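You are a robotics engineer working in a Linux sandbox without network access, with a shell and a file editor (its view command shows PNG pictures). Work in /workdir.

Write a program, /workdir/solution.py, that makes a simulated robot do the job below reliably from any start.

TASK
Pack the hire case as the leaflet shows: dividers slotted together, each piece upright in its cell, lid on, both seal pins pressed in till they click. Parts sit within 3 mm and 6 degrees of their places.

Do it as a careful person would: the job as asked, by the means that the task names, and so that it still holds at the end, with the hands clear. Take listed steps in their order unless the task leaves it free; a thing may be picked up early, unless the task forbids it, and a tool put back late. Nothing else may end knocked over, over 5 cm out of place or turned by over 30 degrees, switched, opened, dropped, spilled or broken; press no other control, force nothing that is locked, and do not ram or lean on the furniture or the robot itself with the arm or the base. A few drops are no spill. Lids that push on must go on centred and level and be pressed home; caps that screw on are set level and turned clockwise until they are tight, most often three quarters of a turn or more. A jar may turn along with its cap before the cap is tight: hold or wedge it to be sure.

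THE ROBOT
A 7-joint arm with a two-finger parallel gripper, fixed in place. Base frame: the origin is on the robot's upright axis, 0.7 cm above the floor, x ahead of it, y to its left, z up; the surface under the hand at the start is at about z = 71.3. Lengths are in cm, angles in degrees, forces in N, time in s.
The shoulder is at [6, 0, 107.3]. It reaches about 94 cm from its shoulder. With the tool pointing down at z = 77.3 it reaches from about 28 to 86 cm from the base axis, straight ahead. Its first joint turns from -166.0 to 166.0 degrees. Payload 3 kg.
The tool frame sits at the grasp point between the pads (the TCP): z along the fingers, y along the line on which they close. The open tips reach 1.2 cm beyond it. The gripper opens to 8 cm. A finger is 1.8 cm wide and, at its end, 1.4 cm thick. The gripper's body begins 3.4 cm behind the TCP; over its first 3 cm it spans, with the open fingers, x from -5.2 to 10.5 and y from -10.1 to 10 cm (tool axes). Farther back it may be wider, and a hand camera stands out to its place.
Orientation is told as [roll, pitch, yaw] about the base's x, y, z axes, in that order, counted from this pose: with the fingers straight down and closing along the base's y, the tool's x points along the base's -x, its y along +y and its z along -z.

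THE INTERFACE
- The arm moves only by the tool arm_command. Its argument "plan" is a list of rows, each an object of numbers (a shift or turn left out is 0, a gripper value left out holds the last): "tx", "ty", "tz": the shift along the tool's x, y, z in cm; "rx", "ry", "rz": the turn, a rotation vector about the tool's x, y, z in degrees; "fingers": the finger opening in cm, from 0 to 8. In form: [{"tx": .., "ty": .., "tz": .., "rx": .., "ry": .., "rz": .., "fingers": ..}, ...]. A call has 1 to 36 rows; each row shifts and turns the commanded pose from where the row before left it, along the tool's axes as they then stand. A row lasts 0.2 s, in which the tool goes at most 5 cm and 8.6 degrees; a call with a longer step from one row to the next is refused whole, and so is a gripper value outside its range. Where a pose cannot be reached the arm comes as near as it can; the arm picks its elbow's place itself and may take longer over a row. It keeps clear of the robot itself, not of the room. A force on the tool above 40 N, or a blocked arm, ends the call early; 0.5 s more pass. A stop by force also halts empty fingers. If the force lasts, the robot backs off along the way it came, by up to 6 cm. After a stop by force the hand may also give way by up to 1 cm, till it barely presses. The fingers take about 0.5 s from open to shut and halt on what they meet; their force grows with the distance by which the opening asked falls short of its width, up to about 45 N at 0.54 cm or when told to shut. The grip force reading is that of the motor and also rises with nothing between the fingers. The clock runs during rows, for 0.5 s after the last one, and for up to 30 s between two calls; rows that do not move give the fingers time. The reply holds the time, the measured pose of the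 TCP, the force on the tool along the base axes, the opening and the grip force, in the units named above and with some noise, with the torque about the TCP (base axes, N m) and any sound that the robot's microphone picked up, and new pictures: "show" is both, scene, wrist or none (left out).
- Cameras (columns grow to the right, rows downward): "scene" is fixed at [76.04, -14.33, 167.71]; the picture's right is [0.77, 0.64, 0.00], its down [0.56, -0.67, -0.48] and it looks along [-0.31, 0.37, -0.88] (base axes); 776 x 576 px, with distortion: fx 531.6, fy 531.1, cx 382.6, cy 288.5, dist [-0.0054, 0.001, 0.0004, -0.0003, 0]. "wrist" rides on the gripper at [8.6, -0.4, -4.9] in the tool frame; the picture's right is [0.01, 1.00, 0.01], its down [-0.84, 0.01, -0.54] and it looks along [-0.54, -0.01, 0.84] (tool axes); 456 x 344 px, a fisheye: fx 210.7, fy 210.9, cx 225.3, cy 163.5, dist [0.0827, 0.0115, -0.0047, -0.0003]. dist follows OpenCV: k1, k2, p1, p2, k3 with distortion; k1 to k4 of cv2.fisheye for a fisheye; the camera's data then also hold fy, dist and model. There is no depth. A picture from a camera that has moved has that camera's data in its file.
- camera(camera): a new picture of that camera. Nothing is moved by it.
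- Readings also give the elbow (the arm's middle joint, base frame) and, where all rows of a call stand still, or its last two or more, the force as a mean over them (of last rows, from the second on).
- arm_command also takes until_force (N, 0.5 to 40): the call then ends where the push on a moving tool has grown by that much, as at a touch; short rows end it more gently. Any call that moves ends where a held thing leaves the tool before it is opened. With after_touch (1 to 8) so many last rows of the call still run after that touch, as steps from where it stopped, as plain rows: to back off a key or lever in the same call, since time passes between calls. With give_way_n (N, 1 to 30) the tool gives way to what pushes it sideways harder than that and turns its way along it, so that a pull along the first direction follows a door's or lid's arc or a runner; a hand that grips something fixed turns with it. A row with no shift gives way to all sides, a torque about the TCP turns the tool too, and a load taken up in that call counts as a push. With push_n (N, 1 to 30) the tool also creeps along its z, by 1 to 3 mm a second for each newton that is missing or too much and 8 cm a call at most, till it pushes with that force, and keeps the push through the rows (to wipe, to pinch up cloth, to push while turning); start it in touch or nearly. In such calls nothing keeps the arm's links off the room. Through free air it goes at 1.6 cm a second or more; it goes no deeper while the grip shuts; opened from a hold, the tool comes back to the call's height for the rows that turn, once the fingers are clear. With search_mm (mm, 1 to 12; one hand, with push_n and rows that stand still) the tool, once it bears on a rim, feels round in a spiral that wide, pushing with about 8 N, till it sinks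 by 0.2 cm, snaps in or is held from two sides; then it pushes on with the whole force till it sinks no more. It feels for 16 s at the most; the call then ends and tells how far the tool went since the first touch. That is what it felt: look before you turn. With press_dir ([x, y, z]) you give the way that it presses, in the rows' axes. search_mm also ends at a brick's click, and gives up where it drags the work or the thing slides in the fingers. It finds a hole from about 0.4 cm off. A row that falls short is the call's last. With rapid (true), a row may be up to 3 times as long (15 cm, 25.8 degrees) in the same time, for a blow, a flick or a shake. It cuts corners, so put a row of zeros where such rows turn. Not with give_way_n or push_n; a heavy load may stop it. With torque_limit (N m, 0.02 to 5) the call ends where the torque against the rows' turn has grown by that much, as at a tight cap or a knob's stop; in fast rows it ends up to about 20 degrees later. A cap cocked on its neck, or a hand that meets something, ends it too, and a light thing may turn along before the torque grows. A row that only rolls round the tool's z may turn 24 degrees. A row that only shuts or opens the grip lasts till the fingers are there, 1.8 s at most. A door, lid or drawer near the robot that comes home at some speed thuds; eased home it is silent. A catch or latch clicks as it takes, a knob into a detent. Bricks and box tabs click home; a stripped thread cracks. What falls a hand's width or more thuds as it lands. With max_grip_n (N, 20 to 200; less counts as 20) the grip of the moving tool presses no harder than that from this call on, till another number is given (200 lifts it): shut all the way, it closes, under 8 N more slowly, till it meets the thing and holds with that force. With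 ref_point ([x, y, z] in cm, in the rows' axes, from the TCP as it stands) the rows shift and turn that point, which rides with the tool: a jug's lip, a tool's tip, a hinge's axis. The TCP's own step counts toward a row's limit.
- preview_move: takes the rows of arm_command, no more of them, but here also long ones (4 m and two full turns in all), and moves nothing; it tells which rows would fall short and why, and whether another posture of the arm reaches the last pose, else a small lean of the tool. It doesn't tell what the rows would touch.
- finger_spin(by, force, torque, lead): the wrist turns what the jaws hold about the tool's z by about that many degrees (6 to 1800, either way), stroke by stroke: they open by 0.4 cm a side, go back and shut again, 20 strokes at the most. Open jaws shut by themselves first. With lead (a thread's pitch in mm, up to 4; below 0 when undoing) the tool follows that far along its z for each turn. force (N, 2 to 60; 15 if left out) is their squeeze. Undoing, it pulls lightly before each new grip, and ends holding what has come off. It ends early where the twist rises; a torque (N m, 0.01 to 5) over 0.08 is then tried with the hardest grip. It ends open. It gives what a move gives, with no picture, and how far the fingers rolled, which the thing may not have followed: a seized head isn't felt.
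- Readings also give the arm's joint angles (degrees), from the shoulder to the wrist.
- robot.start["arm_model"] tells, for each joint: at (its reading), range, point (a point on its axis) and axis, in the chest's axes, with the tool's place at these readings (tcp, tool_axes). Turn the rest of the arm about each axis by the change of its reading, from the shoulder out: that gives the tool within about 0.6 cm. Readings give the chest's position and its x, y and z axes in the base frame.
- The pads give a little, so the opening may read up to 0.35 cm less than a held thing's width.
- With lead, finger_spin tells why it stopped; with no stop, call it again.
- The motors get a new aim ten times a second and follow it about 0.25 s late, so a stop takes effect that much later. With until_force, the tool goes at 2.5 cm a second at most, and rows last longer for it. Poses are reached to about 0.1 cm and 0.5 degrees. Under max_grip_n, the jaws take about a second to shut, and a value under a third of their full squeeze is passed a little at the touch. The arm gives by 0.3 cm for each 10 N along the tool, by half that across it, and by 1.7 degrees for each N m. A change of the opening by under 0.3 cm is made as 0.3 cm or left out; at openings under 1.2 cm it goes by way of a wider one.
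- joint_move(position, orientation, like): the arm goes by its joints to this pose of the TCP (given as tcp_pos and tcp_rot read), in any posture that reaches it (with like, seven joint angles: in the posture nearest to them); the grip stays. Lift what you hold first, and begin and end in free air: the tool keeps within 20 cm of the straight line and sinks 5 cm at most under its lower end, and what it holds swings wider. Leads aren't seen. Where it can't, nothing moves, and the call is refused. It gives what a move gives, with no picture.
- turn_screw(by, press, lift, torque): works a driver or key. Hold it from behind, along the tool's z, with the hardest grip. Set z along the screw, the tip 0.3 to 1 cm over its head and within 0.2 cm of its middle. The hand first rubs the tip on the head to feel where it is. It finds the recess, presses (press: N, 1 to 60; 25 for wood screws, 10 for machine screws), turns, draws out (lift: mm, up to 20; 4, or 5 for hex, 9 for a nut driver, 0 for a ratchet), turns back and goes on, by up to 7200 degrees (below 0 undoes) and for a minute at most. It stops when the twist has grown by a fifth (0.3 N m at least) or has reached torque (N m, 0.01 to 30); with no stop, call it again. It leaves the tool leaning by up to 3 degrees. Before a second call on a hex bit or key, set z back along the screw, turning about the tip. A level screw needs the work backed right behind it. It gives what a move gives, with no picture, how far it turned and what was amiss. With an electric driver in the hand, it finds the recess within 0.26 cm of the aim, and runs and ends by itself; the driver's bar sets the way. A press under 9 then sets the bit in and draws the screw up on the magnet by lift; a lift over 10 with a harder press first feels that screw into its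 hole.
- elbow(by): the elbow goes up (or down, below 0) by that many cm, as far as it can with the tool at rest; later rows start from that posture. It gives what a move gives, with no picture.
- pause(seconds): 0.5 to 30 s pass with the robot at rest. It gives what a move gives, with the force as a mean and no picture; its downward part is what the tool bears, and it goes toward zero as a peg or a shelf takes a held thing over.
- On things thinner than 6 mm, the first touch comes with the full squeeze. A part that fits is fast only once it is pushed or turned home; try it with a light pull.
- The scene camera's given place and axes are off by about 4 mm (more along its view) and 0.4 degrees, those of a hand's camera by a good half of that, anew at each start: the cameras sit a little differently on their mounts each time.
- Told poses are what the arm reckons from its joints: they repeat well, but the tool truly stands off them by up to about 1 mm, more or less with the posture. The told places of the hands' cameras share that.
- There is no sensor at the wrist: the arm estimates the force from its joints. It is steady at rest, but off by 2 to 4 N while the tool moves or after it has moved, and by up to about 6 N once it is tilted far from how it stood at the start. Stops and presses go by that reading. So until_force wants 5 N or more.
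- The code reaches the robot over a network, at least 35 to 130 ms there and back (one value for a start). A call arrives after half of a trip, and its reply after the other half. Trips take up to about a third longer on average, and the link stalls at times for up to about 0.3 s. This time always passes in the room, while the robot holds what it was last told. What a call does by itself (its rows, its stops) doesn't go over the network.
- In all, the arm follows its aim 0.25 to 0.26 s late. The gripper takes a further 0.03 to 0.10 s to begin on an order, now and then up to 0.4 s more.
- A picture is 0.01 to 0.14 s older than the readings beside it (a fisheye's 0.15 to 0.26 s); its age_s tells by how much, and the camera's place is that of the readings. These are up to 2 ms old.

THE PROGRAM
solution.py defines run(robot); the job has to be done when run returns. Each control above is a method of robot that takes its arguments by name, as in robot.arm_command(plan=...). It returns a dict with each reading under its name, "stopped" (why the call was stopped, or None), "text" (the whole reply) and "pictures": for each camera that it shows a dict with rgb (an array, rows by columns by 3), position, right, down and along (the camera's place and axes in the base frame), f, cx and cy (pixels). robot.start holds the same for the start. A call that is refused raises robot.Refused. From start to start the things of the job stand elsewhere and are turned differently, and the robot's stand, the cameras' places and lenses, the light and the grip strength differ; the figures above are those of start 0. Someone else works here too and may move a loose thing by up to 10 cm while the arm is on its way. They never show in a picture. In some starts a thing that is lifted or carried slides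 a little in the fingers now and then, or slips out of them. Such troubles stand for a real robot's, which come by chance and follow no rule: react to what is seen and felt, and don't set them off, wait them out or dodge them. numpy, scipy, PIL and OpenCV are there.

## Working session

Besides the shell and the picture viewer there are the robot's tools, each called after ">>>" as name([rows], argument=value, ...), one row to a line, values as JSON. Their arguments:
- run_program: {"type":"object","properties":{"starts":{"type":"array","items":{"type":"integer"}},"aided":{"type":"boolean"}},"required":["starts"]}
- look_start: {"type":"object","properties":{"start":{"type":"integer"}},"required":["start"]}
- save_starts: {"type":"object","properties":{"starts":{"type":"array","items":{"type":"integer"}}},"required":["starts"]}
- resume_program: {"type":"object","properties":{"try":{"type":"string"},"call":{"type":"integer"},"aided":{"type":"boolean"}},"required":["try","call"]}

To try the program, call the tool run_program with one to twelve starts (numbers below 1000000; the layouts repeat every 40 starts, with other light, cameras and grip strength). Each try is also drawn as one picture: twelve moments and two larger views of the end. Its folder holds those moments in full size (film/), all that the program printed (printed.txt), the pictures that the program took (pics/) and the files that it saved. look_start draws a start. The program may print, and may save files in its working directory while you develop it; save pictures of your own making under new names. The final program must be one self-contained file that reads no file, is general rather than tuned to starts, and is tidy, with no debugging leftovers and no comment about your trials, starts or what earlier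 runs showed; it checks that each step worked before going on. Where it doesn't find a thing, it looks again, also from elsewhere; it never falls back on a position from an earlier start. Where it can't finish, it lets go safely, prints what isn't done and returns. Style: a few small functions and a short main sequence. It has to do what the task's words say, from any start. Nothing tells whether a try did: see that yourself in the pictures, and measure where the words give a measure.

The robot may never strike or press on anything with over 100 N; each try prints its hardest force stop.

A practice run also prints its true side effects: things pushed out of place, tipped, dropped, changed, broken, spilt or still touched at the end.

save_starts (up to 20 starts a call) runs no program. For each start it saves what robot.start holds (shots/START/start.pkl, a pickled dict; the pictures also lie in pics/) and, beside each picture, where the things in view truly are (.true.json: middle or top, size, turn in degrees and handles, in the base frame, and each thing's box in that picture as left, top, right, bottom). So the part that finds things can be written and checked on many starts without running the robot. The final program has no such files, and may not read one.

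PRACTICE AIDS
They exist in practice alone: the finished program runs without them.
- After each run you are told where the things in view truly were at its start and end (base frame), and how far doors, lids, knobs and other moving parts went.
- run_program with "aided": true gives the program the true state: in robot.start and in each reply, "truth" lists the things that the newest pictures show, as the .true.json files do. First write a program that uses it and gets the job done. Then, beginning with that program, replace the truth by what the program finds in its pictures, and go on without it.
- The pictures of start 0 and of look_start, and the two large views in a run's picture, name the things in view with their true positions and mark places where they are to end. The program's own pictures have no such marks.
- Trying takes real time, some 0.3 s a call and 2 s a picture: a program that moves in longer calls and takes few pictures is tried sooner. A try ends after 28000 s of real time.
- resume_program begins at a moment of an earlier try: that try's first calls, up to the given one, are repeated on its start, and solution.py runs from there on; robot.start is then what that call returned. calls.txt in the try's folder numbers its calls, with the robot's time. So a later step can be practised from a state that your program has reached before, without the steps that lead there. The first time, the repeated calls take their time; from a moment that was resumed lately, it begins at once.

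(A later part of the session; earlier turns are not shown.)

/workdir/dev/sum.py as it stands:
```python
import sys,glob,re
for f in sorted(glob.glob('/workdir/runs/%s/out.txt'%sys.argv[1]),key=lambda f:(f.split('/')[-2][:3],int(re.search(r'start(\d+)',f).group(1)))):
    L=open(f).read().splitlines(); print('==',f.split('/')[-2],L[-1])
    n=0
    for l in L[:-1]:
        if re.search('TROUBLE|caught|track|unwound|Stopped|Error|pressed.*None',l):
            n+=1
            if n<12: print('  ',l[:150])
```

```bash
cd /workdir && python3 dev/sum.py '016*' && wc -l src/*.py
```

```text
== 016_start3 cpu 10 calls 184 pics 72
   [113] TROUBLE stopped in row 4: the held thing left the tool; the commanded pose is now the measured one
   [125] TROUBLE the divider has moved
   [158] TROUBLE the divider doesn't go in
   [170] TROUBLE no such divider stands ready
   [177] TROUBLE no such divider stands ready
   [180] Stopped because no such divider stands ready. Not done: dividers, pieces, lid, seal pins.
== 016_start8 cpu 9 calls 107 pics 52
   [56]   caught [ 0.03 -0.01  3.68]
   [57]   caught [-0.02  0.02  3.48]
   [67] TROUBLE the divider doesn't go in
   [79] TROUBLE no such divider stands ready
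   [86] TROUBLE no such divider stands ready
   [93] TROUBLE no such divider stands ready
   [100] TROUBLE no such divider stands ready
   [103] Stopped because no such divider stands ready. Not done: dividers, pieces, lid, seal pins.
== 016_start10 cpu 23 calls 441 pics 115
   [82]   track [-0.13  0.03  0.  ] -0.1 0.77
   [94]   track [ 0.15 -0.03  0.  ] 0.06 0.99
   [307]   track [0.   0.03 0.  ] -0.01 0.59
   [321]   track [-0.09 -0.19  0.  ] -0.53 0.96
   [332]   track [ 0.04 -0.02  0.  ] -0.09 0.56
== 016_start12 cpu 27 calls 434 pics 119
   [77]   caught [ 0.03 -0.02  3.63]
   [78]   caught [-0.04 -0.03  3.24]
   [231] TROUBLE the shot glass has moved
== 016_start21 cpu 29 calls 484 pics 147
   [164] TROUBLE stopped in row 4: the held thing left the tool; the commanded pose is now the measured one
   [439] TROUBLE stopped in row 6: the held thing left the tool; the commanded pose is now the measured one
   [455] TROUBLE stopped in row 15: the held thing left the tool; the commanded pose is now the measured one
   [464] TROUBLE the pin has moved
   [471] TROUBLE the pin has moved
   [478] TROUBLE the pin has moved
   [480] Stopped because the pin has moved. Not done: seal pins.
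== 016_start22 cpu 38 calls 211 pics 86
   [173] TROUBLE the hand has no room
   [181] TROUBLE the hand has no room
   [189] TROUBLE the hand has no room
   [197] TROUBLE the hand has no room
   [205] TROUBLE the hand has no room
   [207] Stopped because the hand has no room. Not done: pieces, lid, seal pins.
== 016_start23 cpu 23 calls 444 pics 133
   [119]   caught [0.1  0.   3.69]
   [188]   track [ 0.54 -0.26  0.  ] -1.56 0.85
   [390] TROUBLE stopped in row 5: the arm was blocked (forearm on something outside); the commanded pose is now the measured one
   [398] TROUBLE stopped in row 6: the arm was blocked (forearm on something outside); the commanded pose is now the measured one
   [407] TROUBLE stopped in row 2: the arm was blocked (forearm on something outside); the commanded pose is now the measured one
   [416] TROUBLE stopped in row 4: the arm was blocked (forearm on something outside); the commanded pose is now the measured one
== 016_start24 cpu 12 calls 96 pics 57
   [37] TROUBLE something is in the hand's way
   [50] TROUBLE something is in the hand's way
   [63] TROUBLE something is in the hand's way
   [76] TROUBLE something is in the hand's way
   [89] TROUBLE something is in the hand's way
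   [92] Stopped because something is in the hand's way. Not done: dividers, pieces, lid, seal pins.
== 016_start27 cpu 45 calls 590 pics 172
   [220] TROUBLE stopped in row 4: the held thing left the tool; the commanded pose is now the measured one
   [264] TROUBLE the shot glass has moved
   [274] TROUBLE the shot glass has moved
   [338]   track [-0.06 -0.06  0.  ] -0.36 0.42
   [340]   track again [-0.05  0.02  0.  ] -0.18 0.79
   [354]   track [0.19 0.01 0.  ] 0.37 0.62
   [464] TROUBLE stopped in row 1: the held thing left the tool; the commanded pose is now the measured one
   [501] TROUBLE stopped in row 6: the held thing left the tool; the commanded pose is now the measured one
   [528] TROUBLE the pin has moved
   [542] TROUBLE stopped in row 12: the held thing left the tool; the commanded pose is now the measured one
   [584] TROUBLE the pin has moved
== 016_start37 cpu 9 calls 87 pics 51
   [41]   track [0.13 0.06 0.  ] -0.08 0.89
   [50] TROUBLE stopped in row 4: the held thing left the tool; the commanded pose is now the measured one
   [59] TROUBLE no such divider stands ready
   [66] TROUBLE no such divider stands ready
   [73] TROUBLE no such divider stands ready
   [80] TROUBLE no such divider stands ready
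   [83] Stopped because no such divider stands ready. Not done: dividers, pieces, lid, seal pins.
  378 src/a_base.py
  142 src/a_fit.py
  118 src/b_case.py
  136 src/c_cups.py
  143 src/d_parts.py
  214 src/e_bench.py
   48 src/f_case.py
  128 src/g_dividers.py
   92 src/h_cups.py
   59 src/i_lid.py
  124 src/j_pins.py
   45 src/z_main.py
 1627 total
```

```bash
cd /workdir && cat src/a_base.py src/a_fit.py
```

```text
"""Packs the hire case: dividers, twelve pieces, the lid and both seal pins.

Lengths are in cm and angles in degrees. The parts' sizes are nominal ones; they are
multiplied by a scale that is measured on the case.
"""
from contextlib import suppress
from dataclasses import dataclass, field, replace
from itertools import product

import cv2
import numpy as np
from scipy import ndimage
from scipy.optimize import least_squares
from scipy.spatial.transform import Rotation

X, Y, Z = np.eye(3)

# The robot.
DOWN = np.diag([-1.0, 1.0, -1.0])
SHOULDER = np.array([6.0, 0.0, 107.3])
WRIST_BEHIND, WRIST_ASIDE, WRIST_REACH = 20.7, 8.8, (21.5, 71.5)
YAW_RANGE = (-95.0, 185.0)      # in which the hand turns easily, against the arm's heading
TIP, FINGER_WIDTH, FINGER_THICKNESS = 1.2, 1.8, 1.4
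ROUGH_WORK_HEIGHT = 72.0

# The parts. The case's frame lies on the mat under its middle, with x along the case.
MAT_SIZE, MAT_THICKNESS = np.array([84.8, 33.6]), 0.6
CELL, WALL, FLOOR = 6.0, 0.3, 0.4
RIM = np.array([12.15, 9.15, 4.4])
LEDGE = np.array([12.75, 9.75, 3.2])
LUG = np.array([15.8, 1.5, 3.2])
HOLE_X, HOLE_RADIUS = 14.65, 0.4


class Trouble(Exception):
    """A step didn't work out."""


# ---------------------------------------------------------------- geometry

def unit(v):
    return v / np.maximum(np.linalg.norm(v, axis=-1, keepdims=True), 1e-9)


def norm(v):
    return np.linalg.norm(v, axis=-1)


def flat(v):
    return v * [1.0, 1.0, 0.0]


def turn(vector):
    """The matrix of a rotation vector."""
    return cv2.Rodrigues(np.radians(np.asarray(vector, float)))[0]


def turn_vector(matrix):
    return Rotation.from_matrix(matrix).as_rotvec(degrees=True)


def swing(a, b):
    """The shortest rotation vector that takes direction a to direction b."""
    axis = np.cross(a, b)
    return unit(axis) * np.degrees(np.arctan2(norm(axis), a @ b))


def heading(v):
    return np.degrees(np.arctan2(v[1], v[0]))


def towards(yaw):
    return turn(yaw * Z)[:, 0]


def wrap(angle, period=360.0):
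    return (angle + period / 2) % period - period / 2


@dataclass
class Pose:
    """A place and axes; pose @ pose composes, pose(points) maps points out of the frame."""
    p: np.ndarray
    R: np.ndarray = field(default_factory=lambda: np.eye(3))

    def __call__(self, points):
        return self.p + np.asarray(points) @ self.R.T

    def __matmul__(self, other):
        return Pose(self(other.p), self.R @ other.R)

    def local(self, points):
        return (points - self.p) @ self.R

    def inverse(self):
        return Pose(-self.p @ self.R, self.R.T)

    def shifted(self, by):
        return Pose(self.p + by, self.R)

    def nudged(self, step):
        """Shifted by step[:3] and turned by step[3:6], in its own axes."""
        return self @ Pose(np.asarray(step[:3], float), turn(step[3:6]))

    def step_to(self, other):
        """The step by which this pose is nudged to the other."""
        return np.r_[self.local(other.p), turn_vector(self.R.T @ other.R)]

    @property
    def yaw(self):
        return heading(self.R[:, 0])


def grid(xs, ys, z=0.0):
    """Points on a level plane, as rows (y) by columns (x) by 3."""
    x, y = np.meshgrid(xs, ys)
    return np.stack([x, y, np.full(x.shape, z)], -1)


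# ---------------------------------------------------------------- pictures

def sample(image, pixels):
    """The image's values at pixels of any shape, interpolated."""
    spots = pixels.reshape(-1, 2).astype(np.float32)
    padded = np.pad(spots, ((0, -len(spots) % 512 or 512), (0, 0))).reshape(-1, 512, 2)
    values = cv2.remap(image, padded, None, cv2.INTER_LINEAR, borderMode=cv2.BORDER_REPLICATE)
    values = values.reshape((-1,) + image.shape[2:])[:len(spots)]
    return values.reshape(pixels.shape[:-1] + image.shape[2:])


class View:
    """A picture with its camera. Colours are logarithms, so that light only adds to them."""

    def __init__(self, picture, mount=None, tool=None, opening=None):
        self.data, self.tool = picture, tool
        self.mount = np.zeros(6) if mount is None else mount
        axes = np.array([picture["right"], picture["down"], picture["along"]]).T
        self.told = Pose(np.array(picture["position"]), Rotation.from_matrix(axes).as_matrix())
        self.colour = cv2.GaussianBlur(np.log(picture["rgb"].astype(np.float32) + 12), (0, 0), 0.6)
        self.clear = self._clear_pixels(opening)

    @property
    def camera(self):
        return self.told.nudged(self.mount)

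    def project(self, points):
        x, y, z = np.moveaxis(self.camera.local(points), -1, 0)
        data, k = self.data, self.data["dist"]
        r = np.hypot(x, y) + 1e-9
        if data["model"] == "fisheye":
            t = np.minimum(np.arctan2(r, z), 1.5)
            gain = t * np.polyval([k[3], k[2], k[1], k[0], 1], t * t) / r
        else:
            t = np.minimum(r / np.maximum(z, 1e-3), 1.5)
            gain = t * np.polyval([k[4], k[1], k[0], 1], t * t) / r
        return np.stack([data["f"] * gain * x + data["cx"], data["fy"] * gain * y + data["cy"]], -1)

    def shows(self, pixels):
        return sample(self.clear, pixels) > 0.99

    def blot(self, mask, points):
        """Zeroes the mask where the convex hull of the points appears."""
        hull = cv2.convexHull(np.round(self.project(points)).astype(np.int32))
        cv2.fillConvexPoly(mask, hull, 0)

    def _clear_pixels(self, opening):
        """1 where the picture shows the room: not its border, its black corners or the hand."""
        dark = cv2.blur(self.data["rgb"].max(2), (5, 5)) < 12
        patches = ndimage.label(dark)[0]
        corners = patches[[0, 0, -1, -1], [0, -1, 0, -1]]
        mask = np.float32(~(dark & np.isin(patches, corners)))
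        if self.tool is not None:
            for solid in hand_solids(opening):
                self.blot(mask, self.tool(solid))
        return cv2.erode(mask, np.ones((9, 9)), borderValue=0)


def box_corners(xs, ys, zs):
    return np.array(list(product(xs, ys, zs)), float)


def hand_solids(opening):
    """Convex pieces of the fingers and of the palm, in the tool's frame."""
    solids = [box_corners((-2.4, 2.4), (y, y + 2), (-3.4, -7)) for y in range(-10, 10, 2)]
    for side in (-1, 1):
        inner = opening / 2 - 0.1
        tip = box_corners((-1, 1), side * (inner + np.array([0, 1.7])), (TIP, -0.9))
        root = box_corners((-1.2, 1.2), side * (inner + np.array([0, 2.9])), (-2.4, -3.8))
        solids += [tip, np.vstack([tip[1::2], root])]
    return solids


# ---------------------------------------------------------------- the arm

def hand(yaw, pitch=0.0):
    """The tool's axes with the camera facing yaw; pitch raises the camera's side."""
    return turn(yaw * Z) @ turn(pitch * Y) @ DOWN


def outward(point):
    return heading(point - SHOULDER)


def polar(pose):
    """A tool pose as heading, radius, height, the hand's own yaw and its lean."""
    azimuth = outward(pose.p)
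    axes = turn(-azimuth * Z) @ pose.R
    lean = swing(-Z, axes[:, 2])
    middle = np.mean(YAW_RANGE)
    yaw = wrap(heading(-(turn(-lean) @ axes)[:, 0]) - middle) + middle
    return np.array([azimuth, norm(flat(pose.p - SHOULDER)), pose.p[2], yaw, *lean[:2]])


def from_polar(values):
    azimuth, radius, height, yaw, *lean = values
    return Pose(flat(SHOULDER) + radius * towards(azimuth) + height * Z,
                turn(azimuth * Z) @ turn([*lean, 0]) @ hand(yaw))


def stretch(pose):
    """The distance from the shoulder to the wrist."""
    along = pose.R[:, 2]
    behind = pose.p - WRIST_BEHIND * along - SHOULDER
    return norm(behind - WRIST_ASIDE * unit(behind - (behind @ along) * along))


def strain(pose):
    """How awkward a pose is for the arm: 0 in the middle of its ranges, infinite beyond them."""
    yaw, length = polar(pose)[3], stretch(pose)
    if not WRIST_REACH[0] < length < WRIST_REACH[1]:
        return np.inf
    return max(YAW_RANGE[0] - yaw, yaw - YAW_RANGE[1], 0) / 10 + abs(yaw - np.mean(YAW_RANGE)) / 400


def within_reach(pose):
    """The pose, moved towards or away from the robot as far as the arm's length asks."""
    out = towards(outward(pose.p))
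    for _ in range(60):
        excess = stretch(pose) - np.clip(stretch(pose), *WRIST_REACH)
        if abs(excess) < 0.01:
            break
        pose = pose.shifted(-excess * out)
    return pose


def straight(start, end, step):
    """Poses along a straight line, one for each row."""
    spin = turn_vector(start.R.T @ end.R)
    count = int(max(norm(end.p - start.p) / step, norm(spin) / min(8.0, 8 * step))) + 1
    return [Pose(start.p + t * (end.p - start.p), start.R @ turn(t * spin))
            for t in np.arange(1, count + 1) / count]


def sweep(start, end):
    """Poses on an arc round the robot, on which the last joint stays in its range."""
    a, b = polar(start), polar(end)
    change = b - a
    way = norm([np.radians(change[0]) * max(a[1], b[1]), change[1], change[2]])
    spin = abs(change[0] + change[3]) + norm(change[4:])
    count = int(max(way / 4.4, spin / 7.8)) + 1
    knots = [within_reach(from_polar(a + change * i / count)) for i in range(1, count)]
    return [pose for p, q in zip([start] + knots, knots + [end]) for pose in straight(p, q, 4.9)]


def rows_through(poses):
    names = ("tx", "ty", "tz", "rx", "ry", "rz")
    return [dict(zip(names, a.step_to(b).tolist())) for a, b in zip(poses, poses[1:])]


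def squeeze(width):
    """The opening to ask for in order to hold a thing of this width."""
    return max(0.4 * width - 0.1, 0.03)


class Arm:
    """Moves the tool by absolute poses and keeps the latest readings."""

    def __init__(self, robot):
        self.robot = robot
        self.mount = np.zeros(6)        # correction of the hand camera's told pose
        self._read(robot.start)
        self.aim = self.pose
        self.eye = self.pose.local(np.array(robot.start["pictures"]["wrist"]["position"]))

    def _read(self, reply):
        self.reply, self.opening = reply, reply["width"]
        turned = Rotation.from_euler("xyz", reply["tcp_rot"], degrees=True).as_matrix()
        self.pose = Pose(np.array(reply["tcp_pos"], float), turned @ DOWN)

    def _command(self, name, **arguments):
        try:
            self._read(getattr(self.robot, name)(**arguments))
        except self.robot.Refused as refusal:
            raise Trouble(str(refusal)) from refusal

    def view(self):
        return View(self.reply["pictures"]["wrist"], self.mount, self.pose, self.opening)

    def follow(self, poses, fingers=None, show="none", until_force=None):
        """Runs through the poses. Returns False where a touch, as asked for, ended that early."""
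        guard = {"until_force": until_force} if until_force else {}
        for first in range(0, len(poses), 36):
            start, part = self.aim, poses[first:first + 36]
            rows = rows_through([start] + part)
            if fingers is not None:
                rows[0]["fingers"] = float(np.clip(fingers, 0, 8))
            self._command("arm_command", plan=rows, show="none" if poses[first + 36:] else show, **guard)
            self.aim = part[-1]
            if "as much as was asked" in (self.reply["stopped"] or ""):
                way = unit(self.aim.p - start.p)
                nearest = min([start] + part, key=lambda pose: norm(pose.step_to(self.pose)))
                self.aim = nearest.shifted((self.pose.p - nearest.p) @ way * way)
                return False
            self._check_stop()
        return True

    def trim(self):
        """Draws the reckoned aim towards the measured pose; for an arm at rest in free air."""
        error = self.aim.step_to(self.pose)
        self.aim = self.aim.nudged(error if norm(error[:3]) > 0.3 or norm(error[3:]) > 1 else 0.3 * error)

    def grip(self, *openings):
        """Moves the fingers through the openings, one for each row."""
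        rows = [{"fingers": float(min(opening, 8))} for opening in openings + openings[-1:] * 2]
        self._command("arm_command", plan=rows)
        self._check_stop()

    def close_on(self, width):
        """Comes up to a thing of this width before squeezing it, so that the pads don't strike it."""
        near = width + 0.05
        squeezes = np.arange(near, max(squeeze(width) + 0.3, near - 1), -0.32)
        self.grip(*np.arange(near, self.opening - 0.3, 0.6)[::-1], near, *squeezes, squeeze(width))

    def _check_stop(self):
        if self.reply["stopped"] or "out of reach" in self.reply["text"]:
            self.aim = self.pose
            raise Trouble(self.reply["stopped"] or "a pose is out of reach")

    def feel(self, pose, force=7, step=0.5):
        """Goes slowly towards the pose. Returns whether it got there without meeting anything."""
        return self.follow(straight(self.aim, pose, step), until_force=force)

    def shift(self, by, step=0.7):
        self.follow(straight(self.aim, self.aim.shifted(by), step))

    def sink(self, depth, force=6, step=0.2):
        """Goes down until it meets something, by the depth at most. Returns whether it did."""
        return not self.feel(self.aim.shifted(-depth * Z), force, step)

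    def is_wound_up(self):
        return abs(self.reply["joint angles"][2]) > 80

    def unwind(self):
        """Takes the posture with the elbow over the arm's line again; the hand needs room for it."""
        angles = Rotation.from_matrix(self.aim.R @ DOWN).as_euler("xyz", degrees=True)
        self._command("joint_move", position=self.aim.p.tolist(), orientation=angles.tolist(),
                      like=[float(outward(self.aim.p)), 0, 0, 110, 0, 70, 0])
        self.aim = self.pose

    def route(self, pose, height):
        """Poses that lead up to the height, across and down to the pose."""
        if norm(flat(pose.p - self.aim.p)) < 1.5 and norm(turn_vector(self.aim.R.T @ pose.R)) < 5:
            return straight(self.aim, pose, 2.5)
        up = within_reach(self.aim.shifted(max(height - self.aim.p[2], 0) * Z))
        over = within_reach(pose.shifted(max(height - pose.p[2], 0) * Z))
        return straight(self.aim, up, 2.5) + sweep(up, over) + straight(over, pose, 2.0)

    def can_follow(self, poses):
        knots = poses[::-(len(poses) // 36 + 1)][::-1]
        return "would fall short" not in self.robot.preview_move(plan=rows_through([self.aim] + knots))

    def vantages(self, target, distance, yaw, slant):
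        """Poses whose camera looks down on the target, those nearest to the yaw and slant first."""
        for extra, aside, ahead in product((0, 8, -8, 16, -16, 24, 32, 40), (0, 30, -30), (28, 38, 18)):
            facing = outward(target) + yaw + aside
            ray = turn(facing * Z) @ turn(-(slant + extra) * Y) @ -Z
            axes = hand(facing, ahead - slant - extra)
            yield Pose(target - distance * ray - axes @ self.eye, axes)


# ---------------------------------------------------------------- fitting models to pictures
# An edge is a pair of close points, directed so that the thing lies to its left.

GREEN = np.array([-0.4, 1.0, -0.6], np.float32)
RED = np.array([1.0, -1.0, 0.0], np.float32)
BLUE = np.array([-0.5, -0.5, 1.0], np.float32)
ORANGE = np.array([1.0, -0.5, -0.5], np.float32)
LIGHT = np.full(3, 1 / 3, np.float32)
TAN = LIGHT / 2 + ORANGE


def more(colour):
    """The contrast of a thing that has more of this colour than what is beside it."""
    return lambda steps, zoom: steps @ colour


def differs(steps, zoom):
    """The contrast of a thing of any colour."""
    return norm(steps) / np.sqrt(3)


def stripe(colour, width):
    """The contrast of a narrow face whose middle runs along the edge."""
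    def contrast(steps, zoom):
        rise, half = steps @ colour, round(2 * np.clip(width * zoom, 2, 8))
        return np.sqrt(np.roll(rise, half, 1).clip(0) * np.roll(-rise, -half, 1).clip(0))
    return contrast


def edges_along(corners, spacing):
    """Edges at even distances along a chain of points."""
    corners = np.asarray(corners, float)
    way = np.r_[0, np.cumsum(norm(np.diff(corners, axis=0)))]
    count = max(round(way[-1] / spacing), 1)
    at = (np.arange(count)[:, None] + [0.5, 0.52]) * way[-1] / count
    return np.stack([np.interp(at, way, column) for column in corners.T], -1)


def ring(radius, z=0.0, count=36):
    angles = np.linspace(0, 2 * np.pi, count + 1)
    return np.c_[radius * np.cos(angles), radius * np.sin(angles), np.full(count + 1, z)]


def rectangle(x, y, z):
    return np.array([[x, -y, z], [x, y, z], [-x, y, z], [-x, -y, z], [x, -y, z]])


def both_ends(edges):
    return np.vstack([edges, edges * [-1, -1, 1]])


def silhouette(view, pose, solids, spacing):
    """The edges round the picture of a thing that is made of convex solids."""
    hulls = [solid[cv2.convexHull(np.float32(view.project(pose(solid))), None, True, False)[:, 0]]
             for solid in solids]
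    parts = [unhidden(view, pose, edges_along(np.vstack([hull, hull[:1]]), spacing),
                      [pose(other) for other in hulls if other is not hull]) for hull in hulls]
    return np.vstack(parts)


def unhidden(view, pose, edges, solids):
    """Those of a thing's edges that the solids don't cover."""
    mask = np.ones_like(view.clear)
    for solid in solids:
        view.blot(mask, solid)
    return edges[sample(mask, view.project(pose(edges[:, 0]))) > 0.99]


def edge_pixels(view, edges):
    """Where edges appear, and their normals towards the thing."""
    ends = view.project(edges)
    along = unit(ends[..., 1, :] - ends[..., 0, :])
    return ends[..., 0, :], along[..., ::-1] * [1, -1]


def find_edges(view, edges, contrast, span):
    """The best step in colour within span pixels of each edge: pixels, normals and strengths."""
    pixels, normals = edge_pixels(view, edges)
    offsets = np.arange(-span - 5, span + 5.1, 0.25)
    line = pixels[:, None] + offsets[:, None] * normals[:, None]
    aside = normals[:, None, ::-1] * [1, -1]
    colours = np.mean([sample(view.colour, line + k * aside) for k in (-1, 0, 1)], 0)
    zoom = view.data["f"] * np.sum(1 / norm(edges[:, 0] - view.told.p)) / max(len(edges), 1)
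    steps = contrast(ndimage.gaussian_filter1d(colours[:, 6:] - colours[:, :-6], 1.0, axis=1), zoom)
    before, here, after, offsets = steps[:, 16:-18], steps[:, 17:-17], steps[:, 18:-16], offsets[20:-20]
    peaks = np.where((here >= before) & (here > after), np.maximum(here, 0), 0)
    best = np.arange(len(edges)), np.argmax(np.sqrt(peaks) / (1 + (offsets / span) ** 2), 1)
    bend = np.minimum(before - 2 * here + after, -1e-9)
    found = offsets[best[1]] + np.clip((before - after) / bend, -1, 1)[best] / 8
    return pixels + found[:, None] * normals, normals, peaks[best]


@dataclass
class Fit:
    pose: Pose
    growth: float       # the thing's size against the model's
    support: float      # the share of the edges in view that are where the model has them


def refine(views, pose, model, doubt, spans=(5, 3, 2)):
    """Moves a model until its edges meet those in the pictures.

    model(view, pose) lists (edges, contrast). doubt tells how unsure the start is: three shifts
    and three turns in the thing's axes, then, if wanted, its growth and the hand camera's mount.
    """
    doubt = np.pad(np.array(doubt, float), (0, 13 - len(doubt)))
    spread = np.diag(doubt)[:, doubt > 0]
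    mount, first_mount = views[0].mount, views[0].mount.copy()

    def apply(free):
        values = spread @ free
        mount[:] = first_mount + values[7:]
        return pose.nudged(values), 1 + values[6]

    def misses(free):
        placed, growth = apply(free)
        return np.concatenate([np.sum((view.project(placed(points * growth)) - pixels) * normals, 1)
                               for view, points, pixels, normals in matches])

    def cost(free):
        miss = misses(free) / (0.25 * span)
        return np.r_[np.sign(miss) * np.sqrt(np.log1p(miss ** 2)), free]

    free = np.zeros(spread.shape[1])
    for span in spans:
        (placed, growth), matches, in_view = apply(free), [], 0
        for view in views:
            parts, slack = [], np.clip(20 / norm(view.camera.p - placed.p), 1, 2)
            for edges, contrast in model(view, placed):
                edges = edges[view.shows(view.project(placed(edges[:, 0] * growth)))]
                pixels, normals, strength = find_edges(view, placed(edges * growth), contrast, slack * span)
                parts.append([values[strength > 0.03] for values in (edges[:, 0], pixels, normals / slack)])
                in_view += len(edges)
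            matches.append((view, *map(np.vstack, zip(*parts))))
        free = least_squares(cost, free, method="lm", ftol=1e-3).x
    return Fit(*apply(free), np.sum(np.abs(misses(free)) < 0.9) / max(in_view, 12))


def best_fit(views, guesses, model, doubt, spans):
    return max((refine(views, guess, model, doubt, spans) for guess in guesses), key=lambda fit: fit.support)
```

```bash
cd /workdir && cat src/b_case.py src/c_cups.py src/d_parts.py
```

```text
# ---------------------------------------------------------------- finding the mat and the case


def plan_view(views, points, feature):
    """A feature of the colours at the points, averaged over the views that show them."""
    total, weight = 0.0, 0.0
    for view in views:
        pixels = view.project(points)
        shown = view.shows(pixels)
        if shown.any():
            values = feature(sample(cv2.blur(view.colour, (3, 3)), pixels), shown)
            total, weight = total + values * shown, weight + shown
    return np.float32(total / np.maximum(weight, 1) + np.zeros(points.shape[:-1]))


def greenness(colours, shown):
    """1 on the mat and -1 on the grey things around it."""
    green = colours @ GREEN
    grey, full = np.percentile(green[shown], [40, 96])
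    return np.clip(4 * (green - grey) / max(full - grey, 0.05) - 2, -1, 1)


def match_shape(image, points, shape, reach, yaws):
    """Slides and turns the weights shape(x, y) over a plan view: the best score and pose."""
    step = norm(points[0, 1] - points[0, 0])
    offsets = np.arange(-int(reach / step), int(reach / step) + 1) * step
    best = (-np.inf, None)
    for yaw in yaws:
        x, y, _ = np.moveaxis(grid(offsets, offsets) @ turn(yaw * Z), -1, 0)
        weights = np.float32(shape(x, y))
        scores = cv2.filter2D(image, -1, weights / np.abs(weights).sum(), borderType=cv2.BORDER_CONSTANT)
        at = np.unravel_index(scores.argmax(), scores.shape)
        if scores[at] > best[0]:
            best = (scores[at], Pose(points[at], turn(yaw * Z)))
    return best


def outside(x, y, half):
    """How far points lie outside a rectangle round the origin; below 0 within it."""
    dx, dy = np.abs(x) - half[0], np.abs(y) - half[1]
    return np.hypot(np.maximum(dx, 0), np.maximum(dy, 0)) + np.minimum(np.maximum(dx, dy), 0)


def facing_away(pose):
    """The pose or its half turn, whichever has its y pointing away from the robot."""
    return pose if pose.R[:, 1] @ (pose.p - SHOULDER) > 0 else pose.nudged([0, 0, 0, 0, 0, 180])


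def spot_mat(views, height):
    """The rough pose of the green mat, or None."""
    def shape(x, y):
        out = outside(x, y, MAT_SIZE / 2)
        return np.where(out < 0, 0.3 + 0.7 * (out > -5), -1.0 * (out < 6))

    points = grid(np.arange(-35, 115.0), np.arange(-85, 110.0), height)
    score, pose = match_shape(plan_view(views, points, greenness), points, shape, 54, range(0, 180, 3))
    return facing_away(pose) if score > 0.15 else None


def spot_case(views, near):
    """The rough pose of the case, which stands out from the mat, within 15 cm of a pose."""
    def shape(x, y):
        out = np.minimum(outside(x, y, LEDGE), outside(x, y, LUG))
        return np.where(out < 0, -0.4 - 0.6 * (out > -2.5), 1.0 * (out < 2.5))

    points = near.p + grid(*[np.arange(-30, 30, 0.4)] * 2, LEDGE[2])
    image = plan_view(views, points, greenness)
    pose = match_shape(image, points, shape, 20, near.yaw + np.arange(-40, 40, 1.5))[1]
    return pose.shifted(-LEDGE[2] * Z)


def lug_edges(height):
    x, y, _ = LUG
    return both_ends(edges_along([[x - 2.4, -y, height], [x, -y, height], [x, y, height], [x - 2.4, y, height]], 0.4))


def hole_edges(radius, height):
    return both_ends(edges_along(ring(radius, height) + HOLE_X * X, 0.16))


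def case_model(scale):
    rim = edges_along(rectangle(*RIM - [WALL / 2, WALL / 2, 0]), 0.7)
    lugs, holes = lug_edges(LUG[2]), hole_edges(HOLE_RADIUS, LUG[2])

    def model(view, pose):
        body = [pose(scale * rectangle(*RIM))]
        return [(scale * rim, stripe(LIGHT, WALL)),
                (unhidden(view, pose, scale * lugs, body), more(LIGHT + BLUE / 2)),
                (unhidden(view, pose, scale * holes, body), more(-LIGHT))]
    return model


def fit_mat(views, pose, scale):
    edges = edges_along(rectangle(*scale * MAT_SIZE / 2, 0), 1.5)
    return refine(views, pose, lambda *_: [(edges, more(GREEN))], (4, 2, 0, 0, 0, 3), (30, 15, 6, 3)).pose


LEAFLET_SIZE, LEAFLET_SLOPE = (42.0, 31.0), 58.0


def find_leaflet(views, mat):
    """The sloping plane behind the mat on which the print is the same in all pictures."""
    marks = [np.tanh(3 * cv2.morphologyEx(view.colour @ LIGHT, cv2.MORPH_BLACKHAT, np.ones((9, 9)))) for view in views]
    prints = [cv2.GaussianBlur(mark, (0, 0), 2) - cv2.GaussianBlur(mark, (0, 0), 7) for mark in marks]
    xs = np.arange(-45, 45.0)

    def agreement(y, yaw):
        plane = mat.nudged([0, y, -MAT_THICKNESS, 0, 0, yaw]).nudged([0, 0, 0, LEAFLET_SLOPE, 0, 0])
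        pixels = [view.project(plane(grid(xs, np.arange(5, 31.0)))) for view in views]
        values = np.array([sample(ink, at) * view.shows(at) for view, ink, at in zip(views, prints, pixels)])
        alike = np.mean(values.sum(0) ** 2 - np.sum(values ** 2, 0), 0)
        alike = ndimage.uniform_filter1d(alike, int(LEAFLET_SIZE[0]), mode="constant")
        return alike.max(), y, yaw, plane.nudged([xs[alike.argmax()], 0, 0, 0, 0, 0])

    _, y, yaw, _ = max(agreement(y, yaw) for y in np.arange(17, 42, 1.2) for yaw in range(-32, 33, 4))
    return max(agreement(y + dy, yaw + by) for dy in (-1, -0.5, 0, 0.5, 1) for by in (-3, -1.5, 0, 1.5, 3))[-1]


# ---------------------------------------------------------------- finding the pieces

@dataclass(frozen=True, eq=False)
class Kind:
    name: str
    height: float
    base: float         # radius at the foot
    colour: np.ndarray


VOTIVE = Kind("votive glass", 5.8, 2.1, ORANGE)
SHOT = Kind("shot glass", 6.0, 2.0, -LIGHT)
POT = Kind("sauce pot", 5.6, 1.95, BLUE)
CUP_RADIUS = 2.32


@dataclass(eq=False)
class Cup:
    kind: Kind
    pose: Pose          # at the middle of its foot, with z towards its mouth
    support: float = 1.0


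def cup_solid(kind, scale):
    return scale * np.vstack([ring(kind.base, 0.15), ring(CUP_RADIUS - 0.05, kind.height - 0.1)])


def wall_edges(eye, kind, scale, count):
    """The bounds of a cup's wall as seen from eyes in its frame, and which are on its outline."""
    low, high = cup_solid(kind, scale)[[0, -1]]
    slope = (high - low)[0] / (high - low)[2]
    facing = np.arctan2(eye[..., 1:2], eye[..., :1])
    grazing = np.arccos(np.clip((low[0] + slope * eye[..., 2:]) / (norm(eye[..., :2])[..., None] + 1e-6), 0, 1))
    around = np.linspace(-np.pi, np.pi, count, endpoint=False) + 0 * facing
    near = np.where(np.abs(around) < grazing, 1.0, -1.0)
    up = np.linspace(0.1, 0.9, count // 3) + 0 * facing
    one = np.ones_like(up)
    angle = facing + np.concatenate([around, around, grazing * one, -grazing * one], -1)
    share = np.concatenate([0 * near, 1 + 0 * near, up, up], -1)
    by_angle = np.concatenate([near, -near, 0 * one, 0 * one], -1)
    by_share = np.concatenate([0 * near, 0 * near, one, -one], -1)
    angle, share = (np.stack([a, a + 0.01 * b], -1) for a, b in ((angle, by_angle), (share, by_share)))
    radius, _, z = np.moveaxis(low + share[..., None] * (high - low), -1, 0)
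    outline = np.concatenate([near > 0, near < 0, grazing * one > 0, grazing * one > 0], -1)
    return np.stack([radius * np.cos(angle), radius * np.sin(angle), z], -1), outline, by_share == 0


def cup_model(kind, scale):
    """Clear glass darkens what lies behind its wall; the others show an outline and a bright rim."""
    rim = scale * edges_along(ring(CUP_RADIUS - 0.17, kind.height - 0.06), 0.3)

    def model(view, pose):
        eye = pose.local(view.camera.p)
        edges, outline, level = wall_edges(eye, kind, scale, 30)
        if kind is SHOT:
            return [(edges[outline | level], more(kind.colour))]
        from_above = eye[2] > scale * kind.height + 1
        return [(edges[outline], more(kind.colour))] + [(rim, stripe(LIGHT, 0.3))] * int(from_above)
    return model


def mouth_model(kind, scale):
    """A packed cup as seen from straight above."""
    rings = [(2.32, LIGHT + BLUE)] if kind is SHOT else [(2.4, kind.colour + LIGHT / 2), (2.0, -LIGHT)]
    parts = [(scale * edges_along(ring(radius, kind.height - 0.06), 0.3), more(colour)) for radius, colour in rings]
    return lambda view, pose: parts


def cup_scores(views, feet, scale):
    """For each kind, how well the pictures fit an upright cup at each of the points."""
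    total, weight = np.zeros((3, len(feet))), np.full(len(feet), 0.3)
    for view in views:
        eye = view.camera.p - feet
        near = (norm(eye[:, :2]) < np.minimum(1.1 * eye[:, 2], 27)) & view.shows(view.project(feet + 3 * Z))
        edges, outline, level = wall_edges(eye[near], VOTIVE, scale, 12)
        pixels, normals = edge_pixels(view, edges + feet[near, None, None])
        trust = 25 / norm(eye[near])
        across = 2.2 * trust[:, None, None] * normals
        colour = cv2.GaussianBlur(view.colour, (0, 0), 0.9)
        steps = sample(colour, pixels + across) - sample(colour, pixels - across)
        shown = view.shows(pixels) * trust[:, None] ** 2
        for row, (kind, used, full) in enumerate(((VOTIVE, outline, 0.3), (POT, outline, 0.2), (SHOT, outline | level, 0.08))):
            total[row, near] += np.sum(np.tanh(steps @ kind.colour / full) * shown * used, 1) / used.sum(1)
        weight[near] += shown.mean(1)
    return total / weight


def lean(pose):
    return norm(swing(Z, pose.R[:, 2]))


def past_mat(point, mat, scale):
    return outside(*mat.local(point).T[:2], scale * MAT_SIZE / 2)


def on_ground(point, mat, scale):
    """The point on the mat or the table below this one."""
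    return flat(point) + (mat.p[2] - MAT_THICKNESS * (past_mat(point, mat, scale) > 0)) * Z


def nearest_views(views, point, count):
    showing = [view for view in views if view.shows(view.project(point))] or views
    return sorted(showing, key=lambda view: norm(view.camera.p - point))[:count]


def fit_cup(views, kind, pose, mat, scale):
    """A standing cup is on the mat or on the table, or it leans on the mat's edge."""
    views, model = nearest_views(views, pose([0, 0, 3]), 4), cup_model(kind, scale)
    fit = refine(views, pose, model, (0.6, 0.6, 0.3, 7, 7), (6, 4, 3, 2))
    if lean(fit.pose) < 5 or not -0.8 < past_mat(fit.pose.p, mat, scale) < 2.6:
        foot = on_ground(fit.pose([0, 0, 4]), mat, scale)
        fit = refine(views, Pose(foot), model, (0.3, 0.3), (3, 2))
    return Cup(kind, fit.pose, fit.support)


def apart(cup, point):
    return norm(flat(cup.pose([0, 0, 3]) - point))


def find_cups(views, feet, mat, scale):
    """The standing cups over a grid of points, the plainest first."""
    scores = cup_scores(views, feet.reshape(-1, 3), scale).reshape((3,) + feet.shape[:2])
    found = []
    for kind, score, least in zip((VOTIVE, POT, SHOT), scores, (0.3, 0.3, 0.14)):
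        peaks = (score == ndimage.maximum_filter(score, 7)) & (score > least)
        for value, foot in sorted(zip(score[peaks], feet[peaks]), key=lambda pair: -pair[0])[:100]:
            if all(apart(cup, foot) > 3.6 for cup in found if cup.support > 0.45):
                found.append(fit_cup(views, kind, Pose(foot), mat, scale))
                found[-1].support = 0.6 * found[-1].support + 0.4 * value
    cups = []
    for cup in sorted(found, key=lambda cup: -cup.support):
        if cup.support > 0.28 and all(apart(other, cup.pose([0, 0, 3])) > 3.8 for other in cups):
            cups.append(cup)
    return cups


# ---------------------------------------------------------------- finding dividers, lid and pins

LONG, SHORT, DIVIDER_HEIGHT = 23.4, 17.4, 3.85
LID = np.array([12.62, 9.6, 3.75])
HANDLE = np.array([2.55, 0.6, 5.95])
TAB_THICKNESS, TAB_HOLE_RADIUS = 0.6, 0.5
HOLDER_RADIUS, HOLDER_HEIGHT = 0.88, 2.45
HEAD_RADIUS, HEAD_HEIGHT, SHANK_RADIUS, SHANK_LENGTH = 1.03, 1.55, 0.39, 2.3


@dataclass(eq=False)
class Divider:
    length: float
    pose: Pose          # at the middle of its lower edge, with x along it
    support: float = 1.0


def divider_model(length, scale):
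    x, z = scale * length / 2, scale * DIVIDER_HEIGHT
    top = edges_along([[-x, 0, z], [x, 0, z]], 0.5)
    ends = both_ends(edges_along([[x, -0.06, z], [x, 0.06, z]], 0.04))
    return lambda view, pose: [(top, stripe(TAN, WALL)), (ends, more(TAN))]


def streaks(colours, shown):
    """Thin, bright, brown lines."""
    image = cv2.GaussianBlur(colours @ TAN, (0, 0), 0.6)
    return np.tanh(cv2.morphologyEx(image, cv2.MORPH_TOPHAT, np.ones((9, 9))) / 0.35)


def find_dividers(views, area, scale):
    """The dividers that stand on edge within about 20 cm of a pose, by their top edges."""
    points = area(grid(np.arange(-24, 24, 0.1), np.arange(-17, 17, 0.1), scale * DIVIDER_HEIGHT))
    image = plan_view(views, points, streaks)
    bright = points[(image > 0.25) & (image > 1.25 * cv2.blur(image, (7, 7)))]
    dividers = []
    for _ in range(8):
        line = best_line(bright, area)
        x, y, _ = line.local(bright).T
        run = np.sort(x[np.abs(y) < 0.2])
        run = max(np.split(run, np.nonzero(np.diff(run) > 1.3)[0] + 1), key=len)
        bright = bright[np.abs(y) > 0.4]
        if len(run) > 80 and np.ptp(run) > 0.7 * SHORT:
            length = min((LONG, SHORT), key=lambda size: abs(scale * size - np.ptp(run)))
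            pose = line.nudged([(run[0] + run[-1]) / 2, 0, 0, 0, 0, 0])
            fit = refine(views, pose, divider_model(length, scale), (1, 0.2, 0, 0, 0, 1), (4, 2))
            dividers.append(Divider(length, fit.pose, fit.support))
    return [divider for divider in dividers if divider.support > 0.4]


def best_line(points, area):
    """The level line with the most points on it, as a pose."""
    bins = np.arange(-30, 30, 0.1)
    frames = [area.nudged([0, 0, 0, 0, 0, yaw]) for yaw in np.arange(-90, 90, 0.5)]
    votes = np.array([np.histogram(frame.local(points)[:, 1], len(bins), (-30.05, 29.95))[0] for frame in frames])
    row, column = np.unravel_index(ndimage.gaussian_filter1d(votes * 1.0, 1).argmax(), votes.shape)
    return frames[row].nudged([0, bins[column], 0, 0, 0, 0])


def lid_model(scale):
    top = scale * edges_along(rectangle(*LID), 1.0)
    tabs = scale * np.vstack([lug_edges(TAB_THICKNESS), hole_edges(TAB_HOLE_RADIUS, TAB_THICKNESS)[:, ::-1]])
    handle = scale * np.vstack([rectangle(*HANDLE), rectangle(*HANDLE[:2], LID[2] + 0.1)])

    def model(view, pose):
        return [(top, differs), (silhouette(view, pose, [handle], 0.35), differs),
                (unhidden(view, pose, tabs, [pose(scale * rectangle(*LID))]), more(LIGHT + BLUE))]
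    return model


def edginess(views, points):
    """A plan view of the edges that the pictures agree on."""
    def feature(colours, shown):
        smooth = cv2.GaussianBlur(colours, (0, 0), 0.8)
        return np.tanh(norm(np.hypot(*np.gradient(smooth, axis=(0, 1)))) / 0.06)
    return plan_view(views, points, feature)


def find_lid(views, area, scale):
    """The lid within about 15 cm of a pose: a plain rectangle with the handle in its middle."""
    def shape(x, y):
        out, handle = outside(x, y, scale * LID), outside(x, y, scale * HANDLE)
        return np.select([handle < 0.3, handle < 1, out < -0.6, out < 0.3], [3.0, 0.0, -0.25, 1.0])

    points = area.p + grid(*[np.arange(-26, 26, 0.25)] * 2, scale * LID[2])
    pose = match_shape(edginess(views, points), points, shape, 17, np.arange(0, 180, 2))[1]
    return refine(views, pose.shifted(-scale * LID[2] * Z), lid_model(scale), (0.5, 0.5, 0.2, 1, 1, 2), (6, 4, 2, 2))


def pin_solids(scale):
    """The pin's frame lies under its head, with z away from its tip."""
    head = [ring(HEAD_RADIUS), ring(HEAD_RADIUS, HEAD_HEIGHT - 0.24), ring(HEAD_RADIUS - 0.24, HEAD_HEIGHT)]
    shank = [ring(SHANK_RADIUS), ring(SHANK_RADIUS, 0.28 - SHANK_LENGTH), ring(0.2, -SHANK_LENGTH)]
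    return [scale * np.vstack(head), scale * np.vstack(shank)]


def pin_model(scale):
    return lambda view, pose: [(silhouette(view, pose, pin_solids(scale), 0.2), more(RED))]


def head_model(scale):
    return lambda view, pose: [(silhouette(view, pose, pin_solids(scale)[:1], 0.2), more(RED))]


def lying(point, yaw):
    """The pose of a round thing on its side: z towards the yaw, x up."""
    return Pose(point, turn(yaw * Z) @ np.array([Z, -Y, X]).T)


def red_spots(views, points):
    """The points of a level grid at which the pictures agree on something red, reddest first."""
    def redness(colours, shown):
        return np.clip(colours @ RED - np.median(colours[shown] @ RED) - 0.15, 0, 0.6)

    image = cv2.GaussianBlur(plan_view(views, points, redness), (0, 0), 1.2)
    peaks = (image == ndimage.maximum_filter(image, 7)) & (image > 0.15)
    return points[peaks][np.argsort(-image[peaks])]


def fit_pin(views, head, mat, scale):
    """The best fit of a lying pin with its head near the point. On the mat's edge it may slope."""
    uneven = abs(past_mat(head, mat, scale)) < 3
    head = on_ground(head, mat, scale) + scale * Z
    guesses = [lying(head - 0.6 * towards(yaw), yaw) for yaw in range(0, 360, 30)]
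    return best_fit(views, guesses, pin_model(scale), (0.15, 0.6, 0.6, 20, 10 * uneven), (6, 4, 2))


def find_holders(views, mat, scale):
    """The feet of the two white tubes that stand on the mat."""
    def shape(x, y):
        r = np.hypot(x, y) / HOLDER_RADIUS
        return np.select([r < 0.5, r < 1, r < 1.25], [-1.0, 1.0, -0.9])

    points = mat(grid(np.arange(-20, 20, 0.1), np.arange(-17, -6, 0.1), scale * HOLDER_HEIGHT))
    image, feet = plan_view(views, points, lambda colours, shown: colours @ LIGHT), []
    image -= np.median(image)
    for _ in range(2):
        top = match_shape(image, points, shape, 1.2, [0])[1].p
        image[norm(points - top) < 1.5] = 0
        feet.append(top - scale * HOLDER_HEIGHT * Z)
    return feet
```

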